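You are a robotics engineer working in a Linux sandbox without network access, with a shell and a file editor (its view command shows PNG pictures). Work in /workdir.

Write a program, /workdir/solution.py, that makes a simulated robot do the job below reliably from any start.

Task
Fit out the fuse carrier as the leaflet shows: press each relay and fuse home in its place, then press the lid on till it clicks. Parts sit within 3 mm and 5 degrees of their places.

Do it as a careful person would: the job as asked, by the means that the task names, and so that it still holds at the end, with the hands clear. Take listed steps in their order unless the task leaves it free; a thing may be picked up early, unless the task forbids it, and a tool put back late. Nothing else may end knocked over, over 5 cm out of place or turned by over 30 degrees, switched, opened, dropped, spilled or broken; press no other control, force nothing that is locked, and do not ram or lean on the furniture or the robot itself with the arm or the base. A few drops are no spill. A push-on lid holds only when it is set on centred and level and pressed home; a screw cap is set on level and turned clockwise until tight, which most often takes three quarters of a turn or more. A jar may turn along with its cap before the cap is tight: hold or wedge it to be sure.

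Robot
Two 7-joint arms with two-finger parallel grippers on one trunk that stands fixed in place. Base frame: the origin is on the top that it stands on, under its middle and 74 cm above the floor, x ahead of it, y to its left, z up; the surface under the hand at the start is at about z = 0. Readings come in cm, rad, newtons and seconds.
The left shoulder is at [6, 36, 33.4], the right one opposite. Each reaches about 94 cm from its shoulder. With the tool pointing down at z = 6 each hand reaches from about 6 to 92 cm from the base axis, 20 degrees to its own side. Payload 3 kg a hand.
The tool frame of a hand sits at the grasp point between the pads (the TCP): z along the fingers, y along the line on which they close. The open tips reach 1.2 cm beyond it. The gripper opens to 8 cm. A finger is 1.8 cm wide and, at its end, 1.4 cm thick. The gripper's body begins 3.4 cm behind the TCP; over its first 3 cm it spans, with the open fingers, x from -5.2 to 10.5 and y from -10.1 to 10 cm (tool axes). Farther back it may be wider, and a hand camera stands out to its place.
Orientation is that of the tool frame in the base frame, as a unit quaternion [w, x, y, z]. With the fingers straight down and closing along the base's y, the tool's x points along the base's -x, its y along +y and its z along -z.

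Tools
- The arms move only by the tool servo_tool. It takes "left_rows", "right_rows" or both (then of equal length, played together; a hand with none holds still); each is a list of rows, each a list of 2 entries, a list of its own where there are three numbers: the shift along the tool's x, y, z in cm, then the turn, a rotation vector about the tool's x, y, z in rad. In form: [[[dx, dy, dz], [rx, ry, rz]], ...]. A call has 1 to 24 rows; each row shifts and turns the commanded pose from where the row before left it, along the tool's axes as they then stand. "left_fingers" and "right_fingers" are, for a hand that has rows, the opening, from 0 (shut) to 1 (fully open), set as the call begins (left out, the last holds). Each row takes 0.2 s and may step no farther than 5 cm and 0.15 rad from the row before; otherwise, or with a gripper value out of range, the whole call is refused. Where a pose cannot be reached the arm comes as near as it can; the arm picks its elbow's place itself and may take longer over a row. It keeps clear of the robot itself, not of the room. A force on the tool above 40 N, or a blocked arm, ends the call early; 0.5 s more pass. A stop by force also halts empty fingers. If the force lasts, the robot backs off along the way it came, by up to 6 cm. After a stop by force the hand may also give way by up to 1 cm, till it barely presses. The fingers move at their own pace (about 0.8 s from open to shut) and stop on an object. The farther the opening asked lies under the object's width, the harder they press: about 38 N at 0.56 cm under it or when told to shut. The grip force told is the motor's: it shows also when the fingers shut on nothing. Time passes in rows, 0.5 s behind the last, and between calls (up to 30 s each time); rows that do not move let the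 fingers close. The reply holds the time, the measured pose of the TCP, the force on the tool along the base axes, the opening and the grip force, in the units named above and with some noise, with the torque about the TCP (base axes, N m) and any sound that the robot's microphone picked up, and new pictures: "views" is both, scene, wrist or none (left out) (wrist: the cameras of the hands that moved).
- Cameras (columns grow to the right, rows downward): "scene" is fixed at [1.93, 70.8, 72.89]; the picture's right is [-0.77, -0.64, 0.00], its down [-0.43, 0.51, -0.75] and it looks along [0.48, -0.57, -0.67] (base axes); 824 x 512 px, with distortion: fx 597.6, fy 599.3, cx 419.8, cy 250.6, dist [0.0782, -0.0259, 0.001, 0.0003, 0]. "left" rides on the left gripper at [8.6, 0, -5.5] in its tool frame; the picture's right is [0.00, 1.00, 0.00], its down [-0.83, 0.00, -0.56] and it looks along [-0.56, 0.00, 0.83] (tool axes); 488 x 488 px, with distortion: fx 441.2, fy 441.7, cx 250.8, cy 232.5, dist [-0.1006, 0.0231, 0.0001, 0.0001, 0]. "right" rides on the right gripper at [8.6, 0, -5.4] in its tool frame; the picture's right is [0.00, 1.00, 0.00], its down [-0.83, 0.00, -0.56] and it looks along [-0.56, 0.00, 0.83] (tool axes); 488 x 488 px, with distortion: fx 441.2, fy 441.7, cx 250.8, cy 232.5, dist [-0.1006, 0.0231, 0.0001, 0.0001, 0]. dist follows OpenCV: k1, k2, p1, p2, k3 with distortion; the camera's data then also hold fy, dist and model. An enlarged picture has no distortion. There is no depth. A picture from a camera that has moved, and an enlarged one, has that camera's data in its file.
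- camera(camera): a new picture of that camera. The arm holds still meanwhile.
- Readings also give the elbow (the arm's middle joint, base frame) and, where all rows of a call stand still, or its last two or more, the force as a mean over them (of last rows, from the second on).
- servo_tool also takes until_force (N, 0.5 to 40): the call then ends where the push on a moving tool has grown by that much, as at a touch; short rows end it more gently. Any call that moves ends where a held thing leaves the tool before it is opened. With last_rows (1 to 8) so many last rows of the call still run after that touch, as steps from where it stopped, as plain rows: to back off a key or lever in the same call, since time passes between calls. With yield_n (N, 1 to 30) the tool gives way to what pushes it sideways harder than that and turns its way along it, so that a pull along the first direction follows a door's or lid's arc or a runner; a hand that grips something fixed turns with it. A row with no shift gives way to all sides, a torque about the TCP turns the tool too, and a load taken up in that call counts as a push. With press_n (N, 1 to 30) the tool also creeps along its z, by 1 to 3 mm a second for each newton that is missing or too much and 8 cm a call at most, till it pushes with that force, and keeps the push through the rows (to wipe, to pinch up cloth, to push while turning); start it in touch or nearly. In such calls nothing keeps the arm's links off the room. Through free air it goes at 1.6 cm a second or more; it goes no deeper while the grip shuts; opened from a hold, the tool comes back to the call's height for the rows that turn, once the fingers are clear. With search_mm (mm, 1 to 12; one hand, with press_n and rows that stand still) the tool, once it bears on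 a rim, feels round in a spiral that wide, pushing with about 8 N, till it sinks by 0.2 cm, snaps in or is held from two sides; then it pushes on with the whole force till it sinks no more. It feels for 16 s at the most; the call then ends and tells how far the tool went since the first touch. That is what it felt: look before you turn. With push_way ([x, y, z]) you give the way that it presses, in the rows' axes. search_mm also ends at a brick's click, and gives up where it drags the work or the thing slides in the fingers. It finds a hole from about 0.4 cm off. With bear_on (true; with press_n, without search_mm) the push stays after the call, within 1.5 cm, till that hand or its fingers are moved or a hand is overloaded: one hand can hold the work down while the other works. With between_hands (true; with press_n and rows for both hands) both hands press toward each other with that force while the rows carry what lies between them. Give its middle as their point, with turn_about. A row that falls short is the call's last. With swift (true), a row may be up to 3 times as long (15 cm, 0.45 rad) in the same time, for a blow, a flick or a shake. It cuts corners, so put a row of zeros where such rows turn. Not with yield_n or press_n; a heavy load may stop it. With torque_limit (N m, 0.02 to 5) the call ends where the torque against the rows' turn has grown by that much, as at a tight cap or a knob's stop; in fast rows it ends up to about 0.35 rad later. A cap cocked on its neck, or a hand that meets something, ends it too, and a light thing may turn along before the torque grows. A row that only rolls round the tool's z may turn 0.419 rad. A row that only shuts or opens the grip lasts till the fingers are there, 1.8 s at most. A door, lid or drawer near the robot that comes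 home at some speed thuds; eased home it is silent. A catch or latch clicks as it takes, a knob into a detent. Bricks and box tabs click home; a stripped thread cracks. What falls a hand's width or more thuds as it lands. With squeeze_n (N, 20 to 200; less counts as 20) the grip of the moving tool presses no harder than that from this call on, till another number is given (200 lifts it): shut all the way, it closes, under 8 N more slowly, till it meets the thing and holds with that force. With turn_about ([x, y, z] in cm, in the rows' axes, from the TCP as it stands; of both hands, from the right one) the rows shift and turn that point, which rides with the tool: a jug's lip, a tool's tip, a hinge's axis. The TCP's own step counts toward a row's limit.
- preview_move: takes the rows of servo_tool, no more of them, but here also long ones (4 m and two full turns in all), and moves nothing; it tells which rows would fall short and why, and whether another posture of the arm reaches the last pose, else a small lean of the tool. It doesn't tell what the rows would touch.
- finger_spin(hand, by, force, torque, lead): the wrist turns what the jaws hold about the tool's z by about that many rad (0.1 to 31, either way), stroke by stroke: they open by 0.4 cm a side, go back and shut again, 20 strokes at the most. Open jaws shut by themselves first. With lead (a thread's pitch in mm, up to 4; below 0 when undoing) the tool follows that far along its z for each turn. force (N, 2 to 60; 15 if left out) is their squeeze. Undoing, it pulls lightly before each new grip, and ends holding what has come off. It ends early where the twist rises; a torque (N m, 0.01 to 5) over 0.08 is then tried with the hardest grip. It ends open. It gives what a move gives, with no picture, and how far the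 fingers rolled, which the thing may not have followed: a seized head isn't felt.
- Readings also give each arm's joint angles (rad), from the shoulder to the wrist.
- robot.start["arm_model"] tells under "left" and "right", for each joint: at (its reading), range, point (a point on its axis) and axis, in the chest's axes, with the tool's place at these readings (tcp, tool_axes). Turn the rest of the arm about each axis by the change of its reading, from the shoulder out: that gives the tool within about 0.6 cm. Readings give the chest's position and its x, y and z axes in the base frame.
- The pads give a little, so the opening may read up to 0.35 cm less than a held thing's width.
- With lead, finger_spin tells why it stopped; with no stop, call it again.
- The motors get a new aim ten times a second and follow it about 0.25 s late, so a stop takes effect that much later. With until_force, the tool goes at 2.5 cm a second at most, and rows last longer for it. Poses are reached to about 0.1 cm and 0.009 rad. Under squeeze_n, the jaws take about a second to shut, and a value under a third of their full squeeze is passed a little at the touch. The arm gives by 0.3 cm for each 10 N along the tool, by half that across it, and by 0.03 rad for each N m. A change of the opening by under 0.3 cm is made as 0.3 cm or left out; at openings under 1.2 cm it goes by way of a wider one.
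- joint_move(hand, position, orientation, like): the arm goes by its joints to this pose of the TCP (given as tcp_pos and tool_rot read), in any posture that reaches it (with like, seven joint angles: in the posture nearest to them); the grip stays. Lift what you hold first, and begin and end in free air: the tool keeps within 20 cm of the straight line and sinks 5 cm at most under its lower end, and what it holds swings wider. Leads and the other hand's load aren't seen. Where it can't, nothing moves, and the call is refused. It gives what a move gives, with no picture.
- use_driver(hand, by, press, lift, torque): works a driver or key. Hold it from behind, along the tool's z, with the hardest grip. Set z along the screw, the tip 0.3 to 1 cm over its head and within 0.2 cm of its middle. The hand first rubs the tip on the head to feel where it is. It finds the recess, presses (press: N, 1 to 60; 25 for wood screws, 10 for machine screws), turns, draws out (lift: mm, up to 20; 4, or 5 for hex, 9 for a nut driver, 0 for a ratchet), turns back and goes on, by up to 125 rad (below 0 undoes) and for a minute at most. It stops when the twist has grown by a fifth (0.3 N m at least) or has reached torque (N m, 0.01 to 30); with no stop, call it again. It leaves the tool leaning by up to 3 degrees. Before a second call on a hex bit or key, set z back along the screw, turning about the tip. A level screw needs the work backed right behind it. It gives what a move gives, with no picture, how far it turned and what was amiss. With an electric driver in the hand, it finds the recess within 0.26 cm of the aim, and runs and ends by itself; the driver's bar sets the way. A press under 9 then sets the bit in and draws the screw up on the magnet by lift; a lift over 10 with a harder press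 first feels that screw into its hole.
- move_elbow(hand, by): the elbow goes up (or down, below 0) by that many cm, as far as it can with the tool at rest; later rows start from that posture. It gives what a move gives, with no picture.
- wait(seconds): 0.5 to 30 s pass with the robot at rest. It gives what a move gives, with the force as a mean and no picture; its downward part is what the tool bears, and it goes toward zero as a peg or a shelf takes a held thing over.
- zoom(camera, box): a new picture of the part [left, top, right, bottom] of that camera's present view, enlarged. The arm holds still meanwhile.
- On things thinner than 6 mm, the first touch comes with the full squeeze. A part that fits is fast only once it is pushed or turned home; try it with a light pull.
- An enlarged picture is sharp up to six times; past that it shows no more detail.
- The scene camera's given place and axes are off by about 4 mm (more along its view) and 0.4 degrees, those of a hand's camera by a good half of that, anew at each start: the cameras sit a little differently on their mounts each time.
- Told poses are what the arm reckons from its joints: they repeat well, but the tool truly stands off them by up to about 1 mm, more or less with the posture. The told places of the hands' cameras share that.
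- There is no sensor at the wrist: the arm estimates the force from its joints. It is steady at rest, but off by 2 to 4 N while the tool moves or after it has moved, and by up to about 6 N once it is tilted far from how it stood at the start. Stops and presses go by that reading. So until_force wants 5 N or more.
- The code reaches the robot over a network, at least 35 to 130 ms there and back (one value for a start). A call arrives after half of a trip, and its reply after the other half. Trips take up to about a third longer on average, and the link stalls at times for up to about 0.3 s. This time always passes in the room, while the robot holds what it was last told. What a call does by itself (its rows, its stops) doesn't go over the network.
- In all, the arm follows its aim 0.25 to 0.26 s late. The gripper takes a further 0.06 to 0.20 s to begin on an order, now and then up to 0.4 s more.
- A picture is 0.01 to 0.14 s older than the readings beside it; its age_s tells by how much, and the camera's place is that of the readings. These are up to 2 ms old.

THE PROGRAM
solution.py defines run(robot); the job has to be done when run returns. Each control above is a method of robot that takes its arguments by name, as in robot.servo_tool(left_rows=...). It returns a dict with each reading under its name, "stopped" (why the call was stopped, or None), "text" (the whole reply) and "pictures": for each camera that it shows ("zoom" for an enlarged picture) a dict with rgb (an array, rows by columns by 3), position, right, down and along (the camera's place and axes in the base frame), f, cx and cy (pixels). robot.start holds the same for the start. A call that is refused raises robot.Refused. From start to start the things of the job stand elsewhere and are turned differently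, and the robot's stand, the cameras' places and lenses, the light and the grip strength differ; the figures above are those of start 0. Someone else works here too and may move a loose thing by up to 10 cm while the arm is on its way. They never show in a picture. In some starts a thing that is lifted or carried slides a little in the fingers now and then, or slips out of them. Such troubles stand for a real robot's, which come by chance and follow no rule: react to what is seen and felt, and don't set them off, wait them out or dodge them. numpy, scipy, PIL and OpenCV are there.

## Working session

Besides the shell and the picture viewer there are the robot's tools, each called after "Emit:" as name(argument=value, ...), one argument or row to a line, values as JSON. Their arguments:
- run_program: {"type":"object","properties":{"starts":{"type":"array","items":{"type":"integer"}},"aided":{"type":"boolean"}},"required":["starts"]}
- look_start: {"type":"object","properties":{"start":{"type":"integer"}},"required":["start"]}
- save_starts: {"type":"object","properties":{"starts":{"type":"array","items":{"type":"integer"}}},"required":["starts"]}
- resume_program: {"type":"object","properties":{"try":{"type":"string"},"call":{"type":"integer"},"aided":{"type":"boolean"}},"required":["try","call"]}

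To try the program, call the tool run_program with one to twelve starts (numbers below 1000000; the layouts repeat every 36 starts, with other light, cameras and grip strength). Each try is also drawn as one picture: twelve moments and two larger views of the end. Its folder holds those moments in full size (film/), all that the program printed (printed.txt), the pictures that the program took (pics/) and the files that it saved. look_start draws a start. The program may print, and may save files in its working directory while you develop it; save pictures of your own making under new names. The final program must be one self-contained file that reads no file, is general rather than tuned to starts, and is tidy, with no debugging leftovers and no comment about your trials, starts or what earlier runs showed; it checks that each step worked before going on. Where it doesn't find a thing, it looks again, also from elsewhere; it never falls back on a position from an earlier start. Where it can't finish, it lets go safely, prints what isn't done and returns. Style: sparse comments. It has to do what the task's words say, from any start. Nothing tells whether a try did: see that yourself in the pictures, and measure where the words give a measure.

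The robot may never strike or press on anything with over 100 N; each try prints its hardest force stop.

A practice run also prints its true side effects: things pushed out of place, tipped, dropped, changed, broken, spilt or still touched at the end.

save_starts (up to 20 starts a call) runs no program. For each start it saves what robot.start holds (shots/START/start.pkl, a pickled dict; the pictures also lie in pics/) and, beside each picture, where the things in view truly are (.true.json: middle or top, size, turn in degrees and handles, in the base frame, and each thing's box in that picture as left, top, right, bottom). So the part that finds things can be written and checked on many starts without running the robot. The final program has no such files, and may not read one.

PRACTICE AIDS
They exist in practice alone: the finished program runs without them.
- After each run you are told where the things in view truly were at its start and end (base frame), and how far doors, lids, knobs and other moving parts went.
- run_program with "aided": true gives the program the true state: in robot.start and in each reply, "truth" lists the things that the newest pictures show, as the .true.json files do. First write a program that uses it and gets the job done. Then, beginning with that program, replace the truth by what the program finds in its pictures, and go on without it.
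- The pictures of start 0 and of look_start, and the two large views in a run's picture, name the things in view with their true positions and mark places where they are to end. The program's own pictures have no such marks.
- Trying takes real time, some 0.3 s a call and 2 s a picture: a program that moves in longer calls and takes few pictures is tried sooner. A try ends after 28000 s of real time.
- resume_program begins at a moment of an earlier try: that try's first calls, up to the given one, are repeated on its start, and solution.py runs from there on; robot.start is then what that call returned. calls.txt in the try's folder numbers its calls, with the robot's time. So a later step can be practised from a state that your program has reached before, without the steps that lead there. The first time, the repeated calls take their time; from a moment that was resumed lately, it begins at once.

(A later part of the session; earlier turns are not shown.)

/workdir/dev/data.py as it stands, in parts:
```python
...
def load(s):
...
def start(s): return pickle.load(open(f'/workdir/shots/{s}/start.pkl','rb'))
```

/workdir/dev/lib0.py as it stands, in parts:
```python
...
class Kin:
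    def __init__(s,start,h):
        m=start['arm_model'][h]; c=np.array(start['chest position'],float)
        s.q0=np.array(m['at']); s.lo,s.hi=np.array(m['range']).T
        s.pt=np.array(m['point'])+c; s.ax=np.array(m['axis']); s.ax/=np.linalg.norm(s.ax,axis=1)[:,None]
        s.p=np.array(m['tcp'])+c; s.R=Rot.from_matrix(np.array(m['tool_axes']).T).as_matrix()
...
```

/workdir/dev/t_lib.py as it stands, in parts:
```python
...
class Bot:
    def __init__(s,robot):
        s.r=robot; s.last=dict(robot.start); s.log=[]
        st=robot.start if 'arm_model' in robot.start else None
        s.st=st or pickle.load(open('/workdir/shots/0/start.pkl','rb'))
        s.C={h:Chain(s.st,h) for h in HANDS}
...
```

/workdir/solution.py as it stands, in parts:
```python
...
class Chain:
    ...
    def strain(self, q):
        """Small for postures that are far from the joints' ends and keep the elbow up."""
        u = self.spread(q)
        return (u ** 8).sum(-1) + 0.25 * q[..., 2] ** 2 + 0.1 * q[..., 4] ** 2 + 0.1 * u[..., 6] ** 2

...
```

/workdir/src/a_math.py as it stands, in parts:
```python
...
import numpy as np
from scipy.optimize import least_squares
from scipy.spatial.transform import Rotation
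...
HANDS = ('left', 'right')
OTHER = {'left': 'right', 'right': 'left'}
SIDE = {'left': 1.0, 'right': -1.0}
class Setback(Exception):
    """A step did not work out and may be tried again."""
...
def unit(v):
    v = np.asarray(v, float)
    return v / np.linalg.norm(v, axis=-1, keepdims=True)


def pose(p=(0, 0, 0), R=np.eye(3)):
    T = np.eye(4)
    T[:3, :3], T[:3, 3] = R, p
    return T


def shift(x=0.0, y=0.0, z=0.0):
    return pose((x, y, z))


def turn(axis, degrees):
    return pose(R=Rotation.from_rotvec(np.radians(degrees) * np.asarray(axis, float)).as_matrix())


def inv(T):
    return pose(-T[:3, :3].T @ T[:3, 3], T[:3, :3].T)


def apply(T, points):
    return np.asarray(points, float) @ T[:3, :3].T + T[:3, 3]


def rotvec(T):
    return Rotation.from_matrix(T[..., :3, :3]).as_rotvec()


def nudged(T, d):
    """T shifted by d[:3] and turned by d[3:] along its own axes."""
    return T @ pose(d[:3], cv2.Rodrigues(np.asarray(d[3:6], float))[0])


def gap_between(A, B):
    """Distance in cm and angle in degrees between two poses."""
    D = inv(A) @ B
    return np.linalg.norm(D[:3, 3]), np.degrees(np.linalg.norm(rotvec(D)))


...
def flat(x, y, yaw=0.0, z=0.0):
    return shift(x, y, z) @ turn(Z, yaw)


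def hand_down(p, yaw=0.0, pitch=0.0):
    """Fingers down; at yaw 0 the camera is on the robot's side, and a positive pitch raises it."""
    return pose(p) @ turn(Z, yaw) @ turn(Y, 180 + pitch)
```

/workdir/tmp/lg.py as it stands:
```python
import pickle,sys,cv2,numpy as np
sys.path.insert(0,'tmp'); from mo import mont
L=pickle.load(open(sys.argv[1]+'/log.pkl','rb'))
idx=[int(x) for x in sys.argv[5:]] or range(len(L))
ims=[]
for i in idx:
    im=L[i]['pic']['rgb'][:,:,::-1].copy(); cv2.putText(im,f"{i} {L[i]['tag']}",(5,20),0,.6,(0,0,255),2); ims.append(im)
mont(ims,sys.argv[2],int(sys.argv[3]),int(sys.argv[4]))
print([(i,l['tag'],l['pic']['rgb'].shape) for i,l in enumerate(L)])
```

```bash
cd /workdir && cat > src/b_kin.py <<'E'

# ---------------------------------------------------------------- arm kinematics

UPPER_ARM = np.array([8.25, 0, 31.6])
FOREARM = np.array([-8.25, 0, 38.4])
WRIST_TO_TCP = np.array([-8.8, 0, 20.7])


def about(axis, angles):
    """Rotation matrices about the y or the z axis."""
    R = np.zeros(np.shape(angles) + (3, 3))
    i, j, k = (2, 0, 1) if axis == 'y' else (0, 1, 2)
    R[..., i, i] = R[..., j, j] = np.cos(angles)
    R[..., j, i] = np.sin(angles)
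    R[..., i, j] = -R[..., j, i]
    R[..., k, k] = 1
    return R


def hand_balls(gap):
    """The gripper as balls (x, y, z, radius with allowance) in its tool frame."""
    finger = [(0, 1.21), (0.7, 1.21), (1.4, 1.21), (1.4, 0.5), (0, 0.4), (1.4, -0.3), (1.9, -1.3), (2.4, -2.3)]
    balls = [(x, s * (gap / 2 + y), z, 0.0) for s in (-1, 1) for y, z in finger for x in (-0.9, -0.3, 0.3, 0.9)]
    balls += [(x, y, -4.2, 1.1) for x in (-1.3, 1.3) for y in np.linspace(-9.3, 9.3, 13)]
    balls += [(0, y, z, 2.7) for y in np.linspace(-7.9, 7.9, 7) for z in (-6.2, -8.4)]
    balls += [(-4.4, y, z, 1.3) for y in (-0.6, 0.6) for z in (-5.4, -7.4)]
    balls += [(8.7, y, -5.4, 2.1) for y in (-0.4, 0.4)] + [(6.2, 0, -7.5, 1.3), (4.2, 0, -9, 1.3)]
    balls += [(0, y, -11.5, 2.7) for y in (-6.5, 6.5)] + [(0, 0, z, 5.2) for z in (-13, -17, -21, -24)]
    return np.array(balls, float)


class Chain:
    """Closed-form kinematics of one arm, for many postures at once."""

    def __init__(self, start, hand):
        model = start['arm_model'][hand]
        self.shoulder = np.add(model['point'][0], start['chest position'])
        self.low, self.high = np.array(model['range'], float).T
        self.sign = np.where(np.arange(7) % 2, 1.0, np.sign(model['axis'][0][2]))

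    def links(self, q):
        """The rotation of each link, the elbow, the wrist and the tool pose."""
        angles = np.asarray(q, float).reshape(-1, 7) * self.sign
        R = list(itertools.accumulate((about('zy'[i % 2], angles[:, i]) for i in range(7)), np.matmul))
        elbow = self.shoulder + R[2] @ UPPER_ARM
        wrist = elbow + R[3] @ FOREARM
        T = np.tile(np.eye(4), (len(angles), 1, 1))
        T[:, :3, :3], T[:, :3, 3] = R[6], wrist + R[5] @ WRIST_TO_TCP
        return R, elbow, wrist, T

    def tool(self, q):
        return self.links(q)[3]

    def balls(self, q, hand):
        """Centres and radii of balls that cover the arm and, as given in the tool frame, its hand."""
        R, elbow, wrist, T = self.links(q)
        sets = [(R[2], self.shoulder[None], [(0, 0, 19, 7), (0, 0, 26, 7), (8.25, 5, 31.6, 7), (8.25, -5, 31.6, 7)]),
                (R[4], wrist, [(0, 0, -30, 7), (0, 0, -23, 7), (0, 5.5, -16, 5), (0, -5.5, -16, 5),
                               (0, 7.5, -8, 5), (0, -7.5, -8, 5), (0, 7.5, 0, 6), (0, -7.5, 0, 6)]),
                (R[5], wrist, [(0, 0, 0, 6.5), (-4.4, 0, 0, 6)]),
                (R[6], T[:, :3, 3], hand)]
        centres = [np.asarray(b)[:, :3] @ turned.swapaxes(1, 2) + origin[:, None] for turned, origin, b in sets]
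        return np.concatenate(centres, 1), np.concatenate([np.asarray(b)[:, 3] for _, _, b in sets])

    def strain(self, q):
        """Small for postures that are far from the joints' ends and keep the elbow up."""
        u = (2 * q - self.low - self.high) / (self.high - self.low)
        return (u ** 8 * [1, 1, 1, 0.7, 1.5, 1, 1]).sum(-1) + q ** 2 @ [0.03, 0, 0.2, 0, 0.12, 0, 0]

    def postures(self, T, spare=0.07):
        """All postures that reach the tool pose T, on a fine grid of the last joint."""
        q7 = np.arange(self.low[6] + spare, self.high[6] - spare, 0.02) * self.sign[6]
        R6 = T[:3, :3] @ about('z', -q7)
        v6 = np.einsum('nji,nj->ni', R6, self.shoulder - T[:3, 3] + R6 @ WRIST_TO_TCP)
        a, b = np.linalg.norm(UPPER_ARM), np.linalg.norm(FOREARM)
        found = []
        with np.errstate(invalid='ignore'):
            q4 = (np.arccos(((v6 ** 2).sum(1) - a * a - b * b) / (2 * a * b))
                  + np.arcsin(UPPER_ARM[0] / a) - np.arcsin(FOREARM[0] / b))
            v4 = -(about('y', -q4) @ UPPER_ARM + FOREARM)
            swing = np.arccos(v4[:, 2] / np.hypot(v6[:, 0], v6[:, 2]))
            for q6 in (side * swing - np.arctan2(v6[:, 0], v6[:, 2]) for side in (1, -1)):
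                u = np.einsum('nij,nj->ni', about('y', q6), v6) * np.sign(v4[:, :1])
                q5 = -np.arctan2(u[:, 1], u[:, 0])
                R3 = R6 @ about('y', -q6) @ about('z', -q5) @ about('y', -q4)
                for s in (1, -1):
                    q1 = np.arctan2(s * R3[:, 1, 2], s * R3[:, 0, 2])
                    q3 = np.arctan2(s * R3[:, 2, 1], -s * R3[:, 2, 0])
                    found.append(np.c_[q1, s * np.arccos(R3[:, 2, 2]), q3, q4, q5, q6, q7])
            q = (np.concatenate(found) * self.sign - self.low) % (2 * np.pi) + self.low
            return q[((q > self.low + spare) & (q < self.high - spare)).all(1)]

    def follow(self, poses, q):
        """Postures that lead on from q through the poses, or None where the arm would have to flip."""
        track = []
        for T in poses:
            options = self.postures(T, 0.05)
            if not len(options):
                return None
            jump = np.abs(options - q) @ [0.4, 1, 0.4, 1, 0.7, 1, 0.7]
            best = np.argmin(jump + 0.3 * self.strain(options))
            if jump[best] > 1.0:
                return None
            q = options[best]
            track.append(q)
        return np.array(track)


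# ---------------------------------------------------------------- obstacles

def block(T, low, high, radius=0.0):
    """A box between two corners in the frame T, grown by a radius."""
    low, high = np.asarray(low, float), np.asarray(high, float)
    return inv(T @ pose((low + high) / 2)), (high - low) / 2, radius


def distance(points, solid):
    T, half, radius = solid
    d = np.abs(apply(T, points)) - half
    return np.linalg.norm(np.maximum(d, 0), axis=-1) + np.minimum(d.max(-1), 0) - radius


def clearance(centres, radii, solids):
    """The least gap between each set of balls and the solids; gaps over 5 cm count as 5."""
    gaps = np.full(len(centres), 5.0)
    middle = centres.mean(0)
    reach = np.linalg.norm(centres - middle, axis=2).max(0) + radii + 5
    for solid in solids:
        near = distance(middle, solid) < reach
        if near.any():
            gaps = np.minimum(gaps, (distance(centres[:, near], solid) - radii[near]).min(1))
    return gaps


def hand_clearance(poses, balls, solids):
    poses = np.asarray(poses).reshape(-1, 4, 4)
    return clearance(balls[:, :3] @ poses[:, :3, :3].swapaxes(1, 2) + poses[:, None, :3, 3], balls[:, 3], solids)

E
cat > tmp/hk.py <<'E'
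import pickle,time
exec(open('src/a_math.py').read()); exec(open('src/b_kin.py').read())
np.set_printoptions(precision=2,suppress=True,linewidth=170)
for n in (0,5):
  s=pickle.load(open(f'shots/{n}/start.pkl','rb'))
  C={h:Chain(s,h) for h in HANDS}
  for h in HANDS:
    print(C[h].tool(s[h+'_joint angles'])[0,:3,3],s[h+'_tcp_pos'])
    for G in [hand_down((32,30*SIDE[h],36)),hand_down((36.3,31.5*SIDE[h],9.7),9,-10),hand_down((36.3,31.5*SIDE[h],1.7),9,-10),hand_down((20,30*SIDE[h],1.7),9,0)]:
        t=time.time(); q=C[h].postures(G); st=C[h].strain(q); dt=time.time()-t
        if len(q): print(h,len(q),q[st.argmin()],st.min().round(2),np.abs(C[h].tool(q)-G).max().round(5),round(dt,4))
        else: print(h,None)
E
python tmp/hk.py
```

```text
[54.43 43.26 34.03] [54.41, 43.28, 34.05]
left 168 [ 0.19 -0.97  0.03  2.79  0.02  1.32  0.2 ] 0.17 0.0 0.0009
left 160 [ 1.18 -0.18 -1.34  2.96 -1.33  0.18  1.3 ] 1.18 0.0 0.0007
left 299 [ 1.23  0.49 -0.68  2.72  2.09  0.2  -1.3 ] 0.9 0.0 0.0007
left 47 [ 1.11  0.29 -0.29  2.97  2.48  0.14 -1.5 ] 1.76 0.0 0.0006
[63.36 -4.46 30.9 ] [63.3, -4.38, 30.91]
right 168 [ 0.19 -0.97  0.03  2.79  0.02  1.32  0.2 ] 0.17 0.0 0.0006
right 183 [-0.97 -0.21  1.47  2.96  1.35  0.15 -0.98] 1.17 0.0 0.0006
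right 302 [ 1.13  0.45 -0.63  2.72  2.11  0.22 -1.7 ] 0.9 0.0 0.0006
right 32 [ 1.1   0.29 -0.29  2.97  2.48  0.13 -1.82] 1.77 0.0 0.0006
[55.18  9.21 25.29] [55.19, 9.16, 25.33]
left 168 [ 0.19 -0.97  0.03  2.79  0.02  1.32  0.2 ] 0.17 0.0 0.0008
left 163 [ 1.18 -0.18 -1.34  2.96 -1.33  0.18  1.3 ] 1.18 0.0 0.0006
left 299 [ 1.23  0.5  -0.68  2.72  2.09  0.21 -1.3 ] 0.9 0.0 0.0006
left 47 [ 1.11  0.3  -0.29  2.97  2.48  0.14 -1.5 ] 1.76 0.0 0.0005
[ 46.04 -34.64  33.48] [46.02, -34.61, 33.45]
right 168 [ 0.19 -0.97  0.03  2.79  0.02  1.32  0.2 ] 0.17 0.0 0.0006
right 187 [-0.97 -0.21  1.47  2.96  1.35  0.15 -0.98] 1.17 0.0 0.0006
right 304 [ 1.13  0.45 -0.63  2.72  2.11  0.22 -1.7 ] 0.9 0.0 0.0006
right 32 [ 1.1   0.3  -0.29  2.96  2.48  0.13 -1.82] 1.76 0.0 0.0005
```

```bash
cd /workdir && python - <<'E'
s=open('src/b_kin.py').read()
s=s.replace("[(0, 0, 19, 7), (0, 0, 26, 7), (8.25, 5, 31.6, 7), (8.25, -5, 31.6, 7)]","[(0, 0, 23, 7), (8.25, 5, 31.6, 7), (8.25, -5, 31.6, 7)]")
open('src/b_kin.py','w').write(s)
E
cat > src/c_rig.py <<'E'

# ---------------------------------------------------------------- the robot

BASE = np.eye(4)
TABLE = block(BASE, (-200, -200, -50), (200, 200, 0))
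WALL = block(BASE, (67, -200, 0), (200, 200, 200))
POST = [block(BASE, (0, 0, 0), (0, 0, 5), 4.8),
        block(BASE, (-8, -2.4, 9.0), (7.1, 2.4, 10.8)),
        block(shift(-0.3, 0, 10) @ turn(Y, -6.6), (-2.2, -1.5, 0), (2.2, 1.5, 90))]
STILL = [[0.0, 0.0, 0.0], [0.0, 0.0, 0.0]]
FULL_GAP = 8.0


def reading_pose(state, hand):
    w, x, y, z = state[hand + '_tool_rot']
    return pose(state[hand + '_tcp_pos'], Rotation.from_quat([x, y, z, w]).as_matrix())


def steps_between(A, B, step, angle=0.14):
    """Poses along the straight way from A to B, B being the last."""
    D = inv(A) @ B
    d = np.r_[D[:3, 3], rotvec(D)]
    n = max(1, int(np.ceil(max(np.linalg.norm(d[:3]) / step, np.linalg.norm(d[3:]) / angle))))
    return [nudged(A, d * (i + 1) / n) for i in range(n)]


class Rig:
    """The two arms: readings, straight moves, and joint moves that keep clear of all known things."""

    def __init__(self, robot):
        self.robot = robot
        self.state = dict(robot.start)
        self.chain = {hand: Chain(robot.start, hand) for hand in HANDS}
        self.load = {hand: np.zeros((0, 4)) for hand in HANDS}
        self.things = {}
        self.fixtures = [TABLE, WALL] + POST
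        for chain in self.chain.values():
            foot = pose(chain.shoulder * [1, 1, 0])
            self.fixtures += [block(foot, (0, 0, 0), (0, 0, 30), 7.5), block(foot, (-16, -9.5, 0), (1, 9.5, 1.6)),
                              block(foot, (-14, -7.5, 0), (0, 7.5, 13)), block(pose(chain.shoulder), 0 * Z, 0 * Z, 11)]

    def call(self, name, **arguments):
        try:
            reply = getattr(self.robot, name)(**arguments)
        except self.robot.Refused as refusal:
            raise Setback(f'{name} was refused: {refusal}')
        self.state.update(reply)
        trace(self, name, arguments, reply)  #DBG
        return reply

    def tool(self, hand):
        return reading_pose(self.state, hand)

    def joints(self, hand):
        return np.array(self.state[hand + '_joint angles'], float)

    def gap(self, hand):
        return self.state[hand + '_finger_gap']

    def force(self, hand):
        return np.array(self.state[hand + '_force'], float)

    def hand(self, hand):
        return np.r_[hand_balls(self.gap(hand)), self.load[hand]]

    def scenery(self, skip=()):
        return self.fixtures + [solid for name, solids in self.things.items() if name not in skip for solid in solids]

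    def arm_solids(self, hand, q):
        balls = self.hand(hand)
        centres, radii = self.chain[hand].balls(q, np.r_[balls[:64:7], balls[64:]])
        return [block(pose(centre), 0 * Z, 0 * Z, max(radius, 0.8)) for centre, radius in zip(centres[0], radii)]

    def solids(self, hand, skip=()):
        return self.scenery(skip) + self.arm_solids(OTHER[hand], self.joints(OTHER[hand]))

    def line(self, hand, goal, step=3.5, gap=None, **options):
        """Straight move of the tool; returns why it stopped early, or None."""
        poses = [self.tool(hand)]
        poses += steps_between(poses[0], goal, step)
        rows = [[D[:3, 3].tolist(), rotvec(D).tolist()] for D in (inv(a) @ b for a, b in zip(poses, poses[1:]))]
        if gap is not None:
            options[hand + '_fingers'] = gap / FULL_GAP
        for first in range(0, len(rows), 24):
            stopped = self.call('servo_tool', **{hand + '_rows': rows[first:first + 24]}, **options)['stopped']
            if stopped:
                return stopped
        return None

    def glide(self, hand, goal, **options):
        """A straight move that has to arrive."""
        stopped = self.line(hand, goal, **options)
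        miss, angle = gap_between(self.tool(hand), goal)
        if stopped or miss > 0.6 or angle > 4:
            raise Setback(f'the {hand} hand fell short by {miss:.1f} cm ({stopped})')

    def fingers(self, hand, gap, **options):
        self.call('servo_tool', **{hand + '_rows': [STILL], hand + '_fingers': gap / FULL_GAP}, **options)
        return self.gap(hand)

    def press(self, hand, newtons, rows, **options):
        return self.call('servo_tool', **{hand + '_rows': [STILL] * rows}, press_n=newtons, **options)

    def options(self, hand, goal, onward=(), solids=None, balls=None, count=8):
        """Clear postures for the goal, best first, from which the tool can go on through further poses."""
        chain = self.chain[hand]
        solids = self.solids(hand) if solids is None else solids
        balls = self.hand(hand) if balls is None else balls
        large = balls[balls[:, 3] > 4]
        q = chain.postures(goal)
        cost = chain.strain(q) + 0.12 * np.abs(q - self.joints(hand)).max(1)
        for _ in range(count):
            if not np.isfinite(cost).any():
                return
            best, least = q[cost.argmin()], cost.min()
            cost[np.abs(q - best).max(1) < 0.5] = np.inf
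            track = chain.follow(onward, best) if len(onward) else best[None]
            if (track is not None and clearance(*chain.balls(best, balls), solids)[0] > 0.7
                    and clearance(*chain.balls(track, large), solids).min() > 0.7):
                yield best, max(least, chain.strain(track).max())

    def route(self, hand, end):
        """Postures through which joint moves lead clear of everything to the end posture, or None."""
        chain, solids, balls = self.chain[hand], self.solids(hand), self.hand(hand)
        start = self.joints(hand)

        def gaps(q):
            return clearance(*chain.balls(q, balls), solids)

        def is_clear(a, b):
            along = gaps(np.linspace(a, b, 3 + int(np.abs(b - a).max() / 0.04)))
            return along.min() > min(2.0, along[0] - 0.3, along[-1] - 0.3)

        if is_clear(start, end):
            return [end]
        nodes = []
        for q in (start, end):
            T = chain.tool(q)[0]
            for way in (Z, -T[:3, 2], unit((30, 0, 45) - T[:3, 3])):
                for length in (6, 14, 26):
                    track = chain.follow(steps_between(T, pose(way * length) @ T, 4), q)
                    nodes += [] if track is None else [track[-1]]
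        for q1, q2, q7 in itertools.product((-0.7, 0.1, 0.9), (-0.9, -0.4), (start[6], end[6])):
            nodes.append([q1, q2, 0, 1.6 - q2 * 1.2, 0, 1.3, q7])
        rng = np.random.default_rng(0)
        scattered = start + rng.random((30, 7)) * (end - start) + rng.normal(0, 0.3, (30, 7)) - [0, 0.35, 0, 0, 0, 0, 0]
        nodes = np.clip(np.r_[nodes, scattered], chain.low + 0.1, chain.high - 0.1)
        nodes = np.r_[[start, end], nodes[gaps(nodes) > 2.5]]
        length = np.abs(nodes[:, None] - nodes).max(2) + 0.5
        length[0, 1], checked = np.inf, set()
        for _ in range(120):
            before = dijkstra(length, indices=0, return_predecessors=True)[1]
            if before[1] < 0:
                break
            way = [1]
            while way[0]:
                way.insert(0, before[way[0]])
            for edge in zip(way, way[1:]):
                if edge not in checked and not is_clear(*nodes[list(edge)]):
                    length[edge] = np.inf
                    break
                checked.add(edge)
            else:
                return list(nodes[way[1:]])
        return None

    def swing(self, hand, q):
        """A joint move, split where the tool would stray too far for a single one."""
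        start = self.joints(hand)
        poses = self.chain[hand].tool(np.linspace(start, q, 13))
        p = poses[:, :3, 3]
        if (np.linalg.norm(p - np.linspace(p[0], p[-1], 13), axis=1).max() > 15
                or p[:, 2].min() < min(p[0, 2], p[-1, 2]) - 3.5):
            self.swing(hand, (start + q) / 2)
            return self.swing(hand, q)
        x, y, z, w = Rotation.from_matrix(poses[-1, :3, :3]).as_quat().tolist()
        reply = self.call('joint_move', hand=hand, position=p[-1].tolist(), orientation=[w, x, y, z], like=q.tolist())
        if reply['stopped'] or gap_between(self.tool(hand), poses[-1])[0] > 1.5:
            raise Setback(f'the {hand} arm did not arrive ({reply["stopped"]})')

    def travel(self, hand, goal, onward=(), skip=()):
        """Brings the tool to the goal by a clear way."""
        why = 'no clear way'
        for q, _ in self.options(hand, goal, onward, self.solids(hand, skip)):
            try:
                way = self.route(hand, q)
                for via in way or ():
                    self.swing(hand, via)
                if way:
                    return
            except Setback as setback:
                why = setback
                if self.state['stopped']:
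                    break
        raise Setback(f'the {hand} arm could not travel: {why}')

E
sed -i 's/^from scipy.optimize import least_squares/from scipy.optimize import least_squares\nfrom scipy.sparse.csgraph import dijkstra/' src/a_math.py
cat > dev/dbg.py <<'E'

import pickle, os, time
np.set_printoptions(precision=2, suppress=True, linewidth=170)
LOG = []
def trace(rig, name, a, o):
    if name in ('zoom', 'camera', 'preview_move'): return
    hs = [h for h in HANDS if h + '_rows' in a or a.get('hand') == h] or HANDS
    kw = {k: (round(v, 2) if isinstance(v, float) else v) for k, v in a.items() if not k.endswith('_rows') and k not in ('hand', 'position', 'orientation', 'like')}
    snd = [l for l in o['text'].split('\n') if not l.split(':')[0] in o and l.strip()]
    for h in hs:
        print(f"  [{o['time_s']:.1f}] {name[:5]} {h[0]} {kw or ''}", o[h + '_tcp_pos'], 'F', o[h + '_force'], 'gap', o[h + '_finger_gap'], 'q', np.round(o[h + '_joint angles'], 1) if name == 'joint_move' else '', (o['stopped'] or '')[:90], '|'.join(snd)[:300])
E
cat > dev/t_lib.py <<'E'
class Bot(Rig):
    watch='~'
    def __init__(s,robot):
        s.st=robot.start if 'arm_model' in robot.start else pickle.load(open('/workdir/shots/0/start.pkl','rb'))
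        robot.start.setdefault('arm_model',s.st['arm_model']); robot.start.setdefault('chest position',s.st['chest position'])
        super().__init__(robot); s.log=[]
        L=flat(55,13.4,0)
        s.things=dict(leaflet=[block(L@shift(-9.5)@turn(Y,29.5),(0,-21,0),(3,21,30.5))],carrier=[block(flat(30,3),(-5.5,-7.9,0),(5.5,7.9,4.4))],
          lid=[block(flat(39.6,-28.3,106),(-7.9,-5.5,0),(7.9,5.5,6.2))],rack=[block(flat(26.2,26.5),(-2.6,-9.5,0),(2.6,9.5,1.7))])
    def pic(s,h,tag,P=None,half=3):
        box=[0,0,488,488]
        if P is not None:
            p=s.st['pictures'][h]; T0=reading_pose(s.st,h)
            Tc=s.tool(h)@inv(T0)@pose(p['position'],np.c_[p['right'],p['down'],p['along']]); d=apply(inv(Tc),P); x=d[:2]/d[2]
            u=x*(1-.1*x@x)*441+[251,232]; w=min(244,441*half/d[2]); u=np.clip(u,w,488-w); box=[int(v) for v in(*(u-w),*(u+w))]
        o=s.robot.zoom(camera=h,box=box)
        s.log.append(dict(tag=tag,cam=h,pic=o['pictures']['zoom'],truth=o.get('truth'),state={k:v for k,v in s.state.items() if k not in('pictures','arm_model')}))
        for t in o.get('truth',[]):
            if s.watch in t['name']: print('   ',tag,t['name'],t['centre'],t['yaw'],t['tilt'])
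        pickle.dump(s.log,open('log.pkl','wb'))
        return o
def handover(A,x=30,z=18,beta=30,yaw=-30):
    sg=SIDE[A]; u=np.array([0,sg*np.sin(np.radians(beta)),-np.cos(np.radians(beta))]); w=np.array([0,-sg*np.cos(np.radians(beta)),-np.sin(np.radians(beta))])
    return flat(x,0,yaw*sg,z)@pose(R=np.c_[u,np.cross(w,u),w])
def park(h): return hand_down((30,SIDE[h]*66,42),SIDE[h]*50)
E
cat > dev/t1.py <<'E'
def run(robot):
    b=Bot(robot); b.watch='grey'
    for h in HANDS: b.line(h,shift(z=40-b.tool(h)[2,3])@b.tool(h))
    b.travel('right',hand_down((34,-30,34)))
    zp=np.array([np.cos(np.radians(9)),np.sin(np.radians(9)),0]); xp=np.cross(zp,Z)
    P=pose(np.array([36.6,31.5,1.4])-.65*zp,np.c_[xp,np.cross(zp,xp),zp])
    G=hand_down(apply(P,[0,0,.4])+[0,0,.3],9,-10)
    b.travel('left',G@shift(z=-6),steps_between(G@shift(z=-6),G,2)); b.pic('left','hover',P[:3,3])
    b.line('left',G,gap=4.5,step=2); b.pic('left','at',P[:3,3]); b.fingers('left',0)
    PA=inv(b.tool('left'))@P
    b.pic('left','gripped',P[:3,3])
    b.line('left',shift(z=6)@G); b.pic('left','lifted',(b.tool('left')@PA)[:3,3])
    F=handover('left'); TA=F@turn(Y,-10)
    b.travel('left',TA); P=b.tool('left')@PA
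    TB=P@shift(z=2.2)@turn(Y,180)
    if TB[0,0]>0: TB=TB@turn(Z,180)
    b.fingers('right',4.0); b.travel('right',TB@shift(z=-7))
    b.pic('right','pre'); b.pic('right','pre',apply(P,[0,0,1]))
    b.line('right',TB,step=1.5); b.pic('right','in',apply(P,[0,0,1]));b.pic('left','in',apply(P,[0,0,1]))
    b.fingers('right',0); b.call('wait',seconds=.5)
    b.pic('left','both',apply(P,[0,0,1]))
    b.fingers('left',4.5); b.pic('left','released',apply(P,[0,0,1])); b.pic('right','released',apply(P,[0,0,1]))
    b.line('left',TA@shift(z=-5),step=2); b.pic('left','back',apply(P,[0,0,1]))
    PB=inv(b.tool('right'))@P
    b.travel('left',park('left'))
    S=shift(32.4,-1.6,4.4)
    b.travel('right',shift(z=6)@S@inv(PB)); b.pic('right','above')
    b.line('right',shift(z=1.8)@S@inv(PB));b.line('right',shift(z=1.8)@S@inv(PB)); print((shift(z=1.8)@S@inv(PB))[:3,3]); b.pic('right','above'); b.pic('right','above',S[:3,3]+[0,0,2])
    b.line('right',S@inv(PB),step=.15,until_force=6)
    b.pic('right','touch',S[:3,3]+[0,0,1])
    for n in(10,15,20,25):
        o=b.press('right',n,8)
    print(o['text'])
    b.pic('right','pressed',S[:3,3]+[0,0,1])
    b.fingers('right',3.4); b.line('right',shift(z=5)@b.tool('right')); b.pic('right','after',S[:3,3]+[0,0,1])
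E
cat > mk.sh <<'E'
#!/bin/sh
cat src/a_math.py src/b_kin.py src/c_rig.py dev/dbg.py dev/t_lib.py dev/$1.py > solution.py
E
chmod +x mk.sh; ./mk.sh t1
```

```text
(no output)
```

Emit:
run_program(
  starts=[0],
  aided=true,
)

```text
start 0: the program ran to its end; ended at 65 s after 54 calls; force stops 0; side effects: none; picture: runs/015_start0/film.png
truly, at the start (base frame, cm): green fan relay middle [34.0, 41.1, 1.4], turned -33.0 degrees; yellow fuel relay middle [38.8, -5.7, 1.5], turned 0.0 degrees; grey horn relay middle [36.6, 31.5, 1.4], turned 9.0 degrees; blue maxi fuse middle [35.3, 14.1, 0.8], turned 153.0 degrees; orange maxi fuse middle [40.4, 9.5, 0.4], turned 52.0 degrees; fuse carrier lid middle [39.6, -28.3, 3.1], turned 106.0 degrees; leaflet middle [55.0, 13.4, 13.3], turned -90.0 degrees
truly, at the end (base frame, cm): green fan relay middle [33.7, 43.7, 1.4], turned -29.0 degrees; yellow fuel relay middle [38.8, -5.7, 1.5], turned 0.0 degrees; grey horn relay middle [32.4, -1.6, 5.2], turned -90.0 degrees; blue maxi fuse middle [35.3, 14.1, 0.8], turned 153.0 degrees; orange maxi fuse middle [40.4, 9.5, 0.4], turned 52.0 degrees; fuse carrier lid middle [39.6, -28.3, 3.1], turned 106.0 degrees; leaflet middle [55.0, 13.4, 13.3], turned -90.0 degrees
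0.0 30
  [37.3] servo l  [32.38, 4.12, 19.64] F [-1.0, -2.6, -0.3] gap 4.49 q   
    back grey horn relay [29.7, -0.3, 18.2] 60.0 30
  [40.9] joint l  [31.55, 33.8, 4.9] F [-0.4, -1.2, 0.9] gap 4.49 q [-1.4  0.3  1.2  2.9 -0.3  0.4 -1.5]  
  [43.8] joint l  [29.99, 66.03, 42.01] F [1.4, 0.0, -1.1] gap 4.49 q [-0.8 -0.6 -0.1  2.4 -0.1  1.3  0. ]  
  [48.4] joint r  [32.43, -1.62, 12.55] F [1.1, 0.8, -0.7] gap 2.74 q [ 0.8  0.1  0.2  2.6 -0.   0.4 -2.2]  
    above grey horn relay [32.3, -1.6, 11.2] -90.0 0
  [49.5] servo r  [32.46, -1.64, 8.35] F [1.9, -0.5, -1.0] gap 2.74 q   
  [50.3] servo r  [32.44, -1.65, 8.36] F [2.0, -0.6, -0.9] gap 2.74 q   
[32.44 -1.62  8.35]
    above grey horn relay [32.3, -1.6, 7.0] -90.0 0
    above grey horn relay [32.3, -1.6, 7.0] -90.0 0
  [53.0] servo r {'until_force': 6} [32.51, -1.6, 7.37] F [3.7, -2.6, -0.8] gap 2.74 q  stopped in row 9 (right hand): the force on the tool changed by as much as was asked; the  
    touch grey horn relay [32.4, -1.6, 6.0] -90.0 0
  [55.3] servo r {'press_n': 10} [32.52, -1.59, 6.98] F [2.4, -3.7, 9.3] gap 2.74 q   
  [57.5] servo r {'press_n': 15} [32.53, -1.6, 6.92] F [1.1, -4.7, 15.3] gap 2.74 q   
  [59.7] servo r {'press_n': 20} [32.52, -1.61, 6.46] F [-1.1, -7.3, 21.0] gap 2.74 q   
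  [61.9] servo r {'press_n': 25} [32.5, -1.61, 6.45] F [-2.5, -8.7, 26.3] gap 2.74 q   
time_s: 61.9
left_tcp_pos: [30.02, 66.02, 42.01]
left_tool_rot: [0.001, -0.42, 0.907, -0.001]
left_force: [1.1, -0.3, -1.1]
left_mean force: [1.16, -0.2, -0.82]
left_ft_torque: [0.03, 0.03, 0.2]
left_finger_gap: 4.49
left_finger_force: 0.0
left_joint angles: [-0.771, -0.557, -0.103, 2.384, -0.054, 1.311, 0.023]
left_elbow: [-1.61, 29.8, 64.59]
right_tcp_pos: [32.5, -1.61, 6.45]
right_tool_rot: [-0.002, 1.0, 0.001, 0.001]
right_force: [-2.5, -8.7, 26.3]
right_mean force: [-2.08, -8.43, 24.84]
right_ft_torque: [-0.31, -0.06, 0.08]
right_finger_gap: 2.74
right_finger_force: 38.1
right_joint angles: [0.815, 0.262, 0.084, 2.602, -0.075, 0.276, -2.175]
right_elbow: [16.59, -23.79, 61.8]
right joints allow a turn about the tool's z of: [5.061, -2.269]
chest position: [-0.0, 0.01, 33.39]
chest axes: [[1.0, 0.0, 0.0003], [0.0, 1.0, 0.0], [-0.0003, 0.0, 1.0]]
    pressed grey horn relay [32.4, -1.6, 5.2] -90.0 0
  [63.5] servo r {'right_fingers': 0.42} [32.5, -1.61, 6.44] F [0.6, -0.8, -0.3] gap 3.43 q   
  [64.5] servo r  [32.48, -1.56, 10.46] F [1.1, 0.7, -1.6] gap 3.43 q   
    after grey horn relay [32.4, -1.6, 5.2] -90.0 0
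```

```bash
cd /workdir && head -40 runs/015_start0/printed.txt; python tmp/lg.py runs/015_start0 tmp/a.png 6 320 >/dev/null
```

```text
  [1.0] servo l  [54.4, 43.27, 40.07] F [-0.9, -0.5, -1.4] gap 7.99 q   
  [2.2] servo r  [63.28, -4.45, 40.01] F [1.9, -1.0, -1.2] gap 7.99 q   
  [5.2] joint r  [34.01, -29.98, 34.0] F [0.8, 0.0, -1.0] gap 7.99 q [ 0.2 -0.9  0.   2.8  0.   1.2  0.2]  
  [7.9] joint l  [33.03, -4.73, 54.76] F [1.0, 0.4, 2.0] gap 7.99 q [ 0.1 -0.7  0.6  2.1  0.7  1.2 -0.8]  
  [10.5] joint l  [50.55, 4.49, 35.6] F [0.4, -0.6, 0.3] gap 7.99 q [ 0.1 -0.2  0.5  2.4  1.4  0.5 -1.2]  
  [12.5] joint l  [35.31, 31.31, 7.67] F [0.4, -1.1, 1.7] gap 7.99 q [ 0.2  0.2  0.2  2.7  2.2 -0.2 -1.7]  
    hover grey horn relay [36.6, 31.5, 1.4] 9.0 90
  [14.0] servo l {'left_fingers': 0.56} [36.4, 31.52, 1.69] F [0.7, -0.1, 2.0] gap 4.49 q   
    at grey horn relay [36.6, 31.5, 1.4] 9.0 90
  [15.3] servo l {'left_fingers': 0.0} [36.39, 31.53, 1.66] F [0.9, -0.3, 2.0] gap 2.81 q   
    gripped grey horn relay [36.7, 31.7, 1.4] -63.0 90
  [17.1] servo l  [36.29, 31.45, 7.62] F [1.3, 0.3, 0.2] gap 2.81 q   
    lifted grey horn relay [36.6, 31.6, 7.4] 66.0 90
  [21.9] joint l  [37.27, -10.79, 26.14] F [-0.2, -0.6, -1.2] gap 2.81 q [-0.5  0.1  1.4  2.4  1.8  0.6 -1.4]  
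  [24.5] joint l  [35.83, 0.26, 15.18] F [1.1, -0.4, 1.6] gap 2.81 q [-0.8  0.8  1.3  2.5  0.5  0.5 -1.3]  
  [27.0] joint l  [30.03, 0.01, 18.03] F [1.3, -1.1, -1.6] gap 2.81 q [-1.1  1.5  1.2  2.7 -0.7  0.4 -1.3]  
  [28.2] servo r {'right_fingers': 0.5} [34.0, -29.99, 34.0] F [0.8, -0.1, -1.1] gap 3.99 q   
  [30.3] joint r  [27.77, -3.97, 25.51] F [1.8, -0.1, 0.0] gap 3.99 q [ 0.6 -0.6  0.5  3.   1.   0.3  0.8]  
    pre grey horn relay [29.7, -0.4, 18.2] 60.0 30
    pre grey horn relay [29.7, -0.4, 18.2] 60.0 30
  [32.2] servo r  [29.4, -0.87, 19.41] F [1.8, -0.1, 0.4] gap 3.99 q   
    in grey horn relay [29.7, -0.3, 18.2] 60.0 30
    in grey horn relay [29.7, -0.3, 18.2] 60.0 30
  [33.6] servo r {'right_fingers': 0.0} [29.42, -0.9, 19.38] F [1.9, 0.7, 0.3] gap 2.74 q   
  [34.7] wait l {'seconds': 0.5} [30.05, 0.03, 18.03] F [1.0, -2.1, -0.9] gap 2.81 q   
  [34.7] wait r {'seconds': 0.5} [29.42, -0.9, 19.38] F [1.9, 0.4, 0.0] gap 2.74 q   
    both grey horn relay [29.7, -0.4, 18.2] 60.0 29
  [35.9] servo l {'left_fingers': 0.56} [29.98, -0.03, 18.03] F [1.1, -1.7, -1.1] gap 4.49 q   
    released grey horn relay [29.7, -0.3, 18.2] 60.0 30
    released grey horn relay [29.7, -0.3, 18.2] 60.0 30
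  [37.3] servo l  [32.38, 4.12, 19.64] F [-1.0, -2.6, -0.3] gap 4.49 q   
    back grey horn relay [29.7, -0.3, 18.2] 60.0 30
  [40.9] joint l  [31.55, 33.8, 4.9] F [-0.4, -1.2, 0.9] gap 4.49 q [-1.4  0.3  1.2  2.9 -0.3  0.4 -1.5]  
  [43.8] joint l  [29.99, 66.03, 42.01] F [1.4, 0.0, -1.1] gap 4.49 q [-0.8 -0.6 -0.1  2.4 -0.1  1.3  0. ]  
  [48.4] joint r  [32.43, -1.62, 12.55] F [1.1, 0.8, -0.7] gap 2.74 q [ 0.8  0.1  0.2  2.6 -0.   0.4 -2.2]  
    above grey horn relay [32.3, -1.6, 11.2] -90.0 0
  [49.5] servo r  [32.46, -1.64, 8.35] F [1.9, -0.5, -1.0] gap 2.74 q   
  [50.3] servo r  [32.44, -1.65, 8.36] F [2.0, -0.6, -0.9] gap 2.74 q   
[32.44 -1.62  8.35]
    above grey horn relay [32.3, -1.6, 7.0] -90.0 0
```

View /workdir/tmp/a.png

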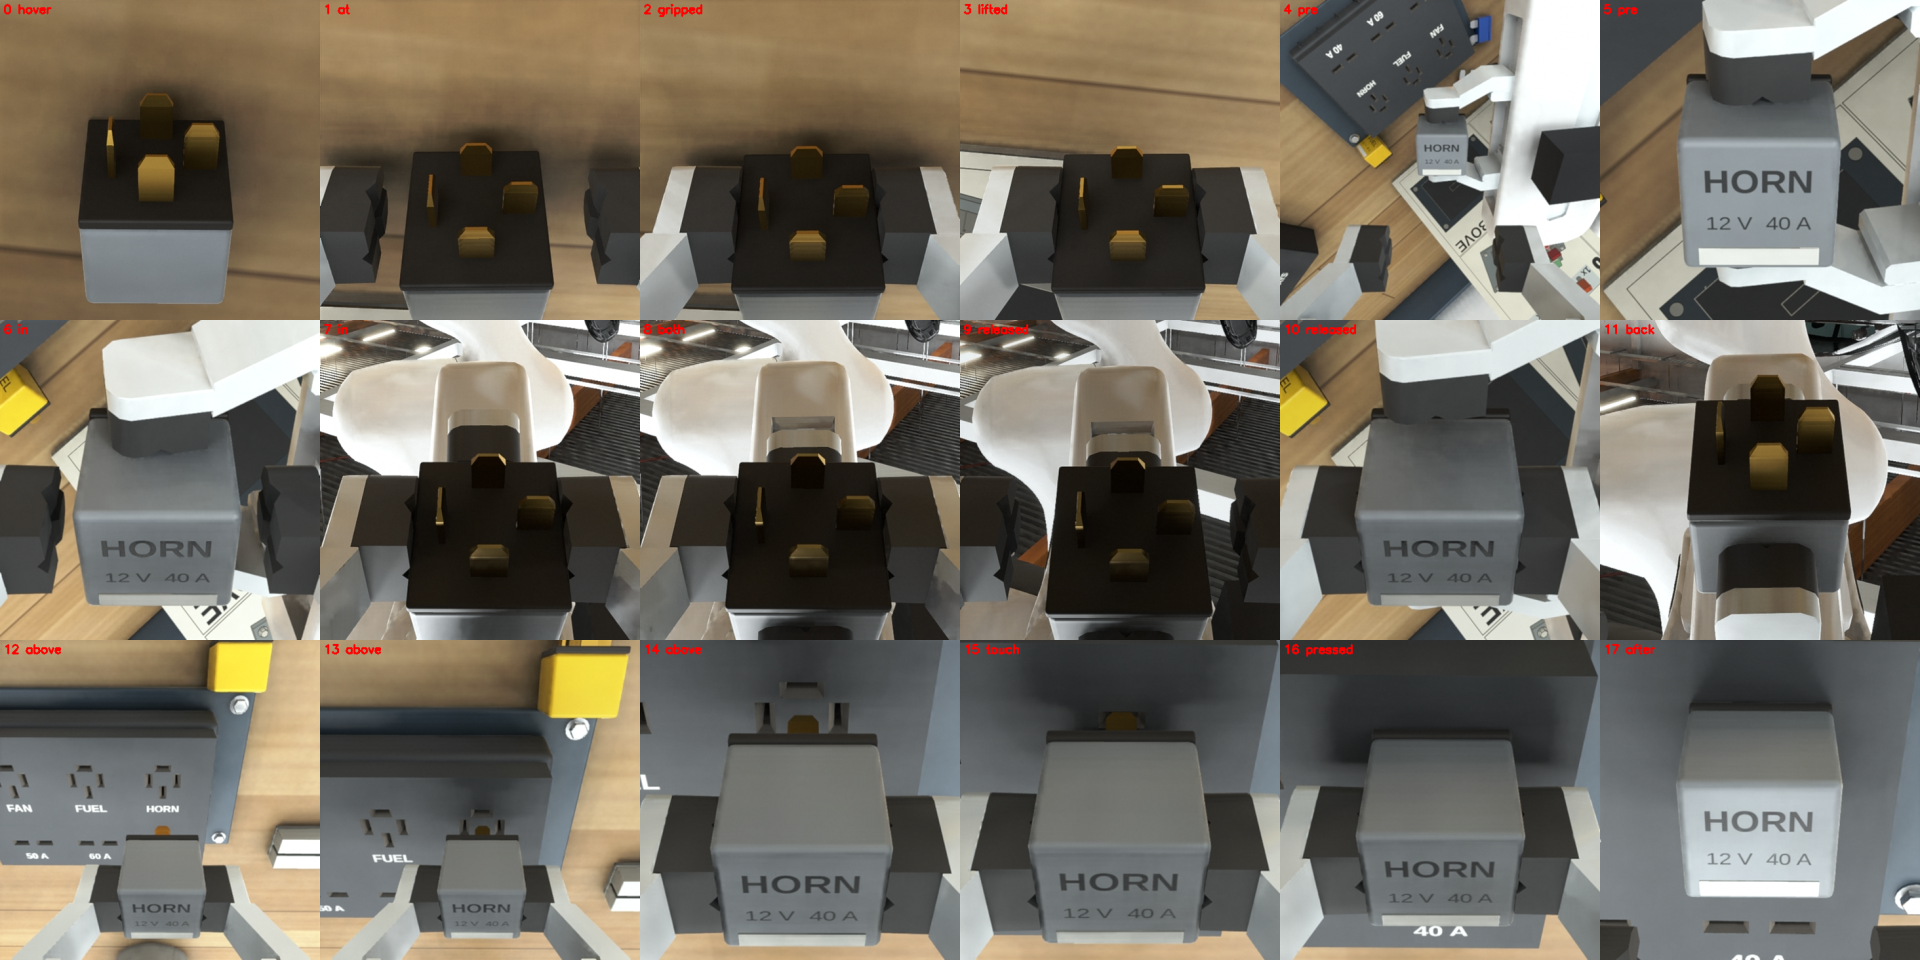

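```bash
cd /workdir && grep -n "" runs/015_start0/calls.txt | sed -n 34,46p; python - <<'E'
s=open('/workdir/dev/dbg.py').read()
s=s.replace("snd = [l for l in o['text'].split('\\n') if not l.split(':')[0] in o and l.strip()]","snd = [l for l in o['text'].split('\\n') if l.strip() and not l.startswith(('left_', 'right_', 'time_s', 'chest', 'left joints', 'right joints', 'stopped'))]")
open('/workdir/dev/dbg.py','w').write(s)
E
cat > dev/t2.py <<'E'
def run(robot):
    b=Bot(robot); b.watch='grey'
    T0=hand_down((32.5,-1.58,7.9),180)
    print(b.tool('right'))
    for d in [(0,0,0,0),(.15,0,0,0),(-.15,0,0,0),(0,.15,0,0),(0,-.15,0,0),(.25,0,0,0),(-.25,0,0,0),(0,.25,0,0),(0,-.25,0,0),(.2,.2,0,0),(.35,0,0,0),(0,.35,0,0),(0,0,5,0),(0,0,10,0),(0,0,0,4),(0,0,0,-4),(0,0,0,8)]:
        print('OFFSET',d)
        T=shift(d[0],d[1])@T0@shift(z=3.2)@turn(Z,d[2])@turn(Y,d[3])@shift(z=-3.2)
        b.line('right',T); b.line('right',T); b.press('right',10,8)
        if b.tool('right')[2,3]>7.2:
            b.press('right',10,3,search_mm=5)
        b.line('right',shift(z=1.2)@b.tool('right'))
E
./mk.sh t2
```

```text
34:34 48.4 s joint_move
35:35 48.5 s zoom
36:36 49.5 s servo_tool
37:37 50.3 s servo_tool
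38:38 50.4 s zoom
39:39 50.6 s zoom
40:40 53.0 s servo_tool
41:41 53.0 s zoom
42:42 55.3 s servo_tool
43:43 57.5 s servo_tool
44:44 59.7 s servo_tool
45:45 61.9 s servo_tool
46:46 62.0 s zoom
```

Emit:
resume_program(
  try="015_start0",
  call=37,
  aided=true,
)

```text
start 0: the program ran to its end; ended at 160 s after 75 calls; force stops 3, the hardest at 58 N; side effects: fc relay horn is still touched; picture: runs/016_start0/film.png
truly, at the start (base frame, cm): green fan relay middle [34.0, 41.1, 1.4], turned -33.0 degrees; yellow fuel relay middle [38.8, -5.7, 1.5], turned 0.0 degrees; grey horn relay middle [36.6, 31.5, 1.4], turned 9.0 degrees; blue maxi fuse middle [35.3, 14.1, 0.8], turned 153.0 degrees; orange maxi fuse middle [40.4, 9.5, 0.4], turned 52.0 degrees; fuse carrier lid middle [39.6, -28.3, 3.1], turned 106.0 degrees; leaflet middle [55.0, 13.4, 13.3], turned -90.0 degrees
truly, at the end (base frame, cm): green fan relay middle [33.8, 43.6, 1.4], turned -27.0 degrees; yellow fuel relay middle [38.8, -5.7, 1.5], turned 0.0 degrees; grey horn relay middle [32.4, -1.5, 6.7], turned -90.0 degrees; blue maxi fuse middle [35.3, 14.1, 0.8], turned 153.0 degrees; orange maxi fuse middle [40.4, 9.5, 0.4], turned 52.0 degrees; fuse carrier lid middle [39.6, -28.3, 3.1], turned 106.0 degrees; leaflet middle [55.0, 13.4, 13.3], turned -90.0 degrees
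3] servo r {'press_n': 10} [32.42, -1.61, 7.2] F [0.5, -0.9, -1.4] gap 2.74 q  stopped in row 4 (right hand): the force on the tool passed its limit at 40 N (the reading stops so far: 2, the hardest at 40 N
  [138.3] servo r  [32.41, -1.6, 8.4] F [1.1, -0.3, -1.7] gap 2.74 q   stops so far: 2, the hardest at 40 N
OFFSET (0, 0, 10, 0)
  [139.1] servo r  [32.47, -1.6, 7.84] F [0.5, 0.0, -0.7] gap 2.74 q   stops so far: 2, the hardest at 40 N
  [139.9] servo r  [32.58, -1.53, 7.97] F [0.2, 0.4, -1.4] gap 2.74 q   stops so far: 2, the hardest at 40 N
  [142.1] servo r {'press_n': 10} [32.61, -1.49, 7.58] F [-0.1, -2.1, 9.0] gap 2.74 q   stops so far: 2, the hardest at 40 N
  [145.1] servo r {'press_n': 10, 'search_mm': 5} [32.41, -1.64, 7.43] F [0.8, -1.1, 2.4] gap 2.74 q  stopped in row 3 (right hand): the force on the tool passed its limit at 58 N (the reading the right tool went since the first touch: [-0.19, -0.16, -0.13]|stops so far: 3, the hardest at 58 N
  [145.9] servo r  [32.36, -1.7, 8.59] F [0.8, 0.1, -1.7] gap 2.74 q   stops so far: 3, the hardest at 58 N
OFFSET (0, 0, 0, 4)
  [146.9] servo r  [32.31, -1.55, 7.92] F [1.1, 0.2, -1.2] gap 2.74 q   stops so far: 3, the hardest at 58 N
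  [147.8] servo r  [32.3, -1.54, 7.88] F [0.8, 0.3, -1.1] gap 2.74 q   stops so far: 3, the hardest at 58 N
  [150.0] servo r {'press_n': 10} [32.24, -1.57, 6.97] F [-4.7, -2.7, 8.7] gap 2.74 q   stops so far: 3, the hardest at 58 N
  [150.8] servo r  [32.35, -1.58, 7.86] F [0.2, -0.3, -2.5] gap 2.74 q   stops so far: 3, the hardest at 58 N
OFFSET (0, 0, 0, -4)
  [151.6] servo r  [32.72, -1.62, 7.94] F [1.3, -0.6, -2.4] gap 2.74 q   stops so far: 3, the hardest at 58 N
  [152.4] servo r  [32.75, -1.62, 7.82] F [0.6, -0.8, -2.1] gap 2.74 q   stops so far: 3, the hardest at 58 N
  [154.7] servo r {'press_n': 10} [32.67, -1.57, 7.0] F [-2.0, -4.2, 10.1] gap 2.74 q   stops so far: 3, the hardest at 58 N
  [155.5] servo r  [32.69, -1.6, 7.81] F [0.9, 0.0, -1.9] gap 2.74 q   stops so far: 3, the hardest at 58 N
OFFSET (0, 0, 0, 8)
  [156.6] servo r  [31.99, -1.52, 7.76] F [0.9, -1.1, -0.7] gap 2.74 q   stops so far: 3, the hardest at 58 N
  [157.4] servo r  [32.09, -1.61, 7.93] F [0.4, -1.4, -0.8] gap 2.74 q   stops so far: 3, the hardest at 58 N
  [159.6] servo r {'press_n': 10} [32.02, -1.6, 7.0] F [-6.5, -5.0, 8.5] gap 2.74 q   stops so far: 3, the hardest at 58 N
  [160.4] servo r  [32.23, -1.53, 7.95] F [0.0, -1.2, -1.8] gap 2.74 q   stops so far: 3, the hardest at 58 N
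```

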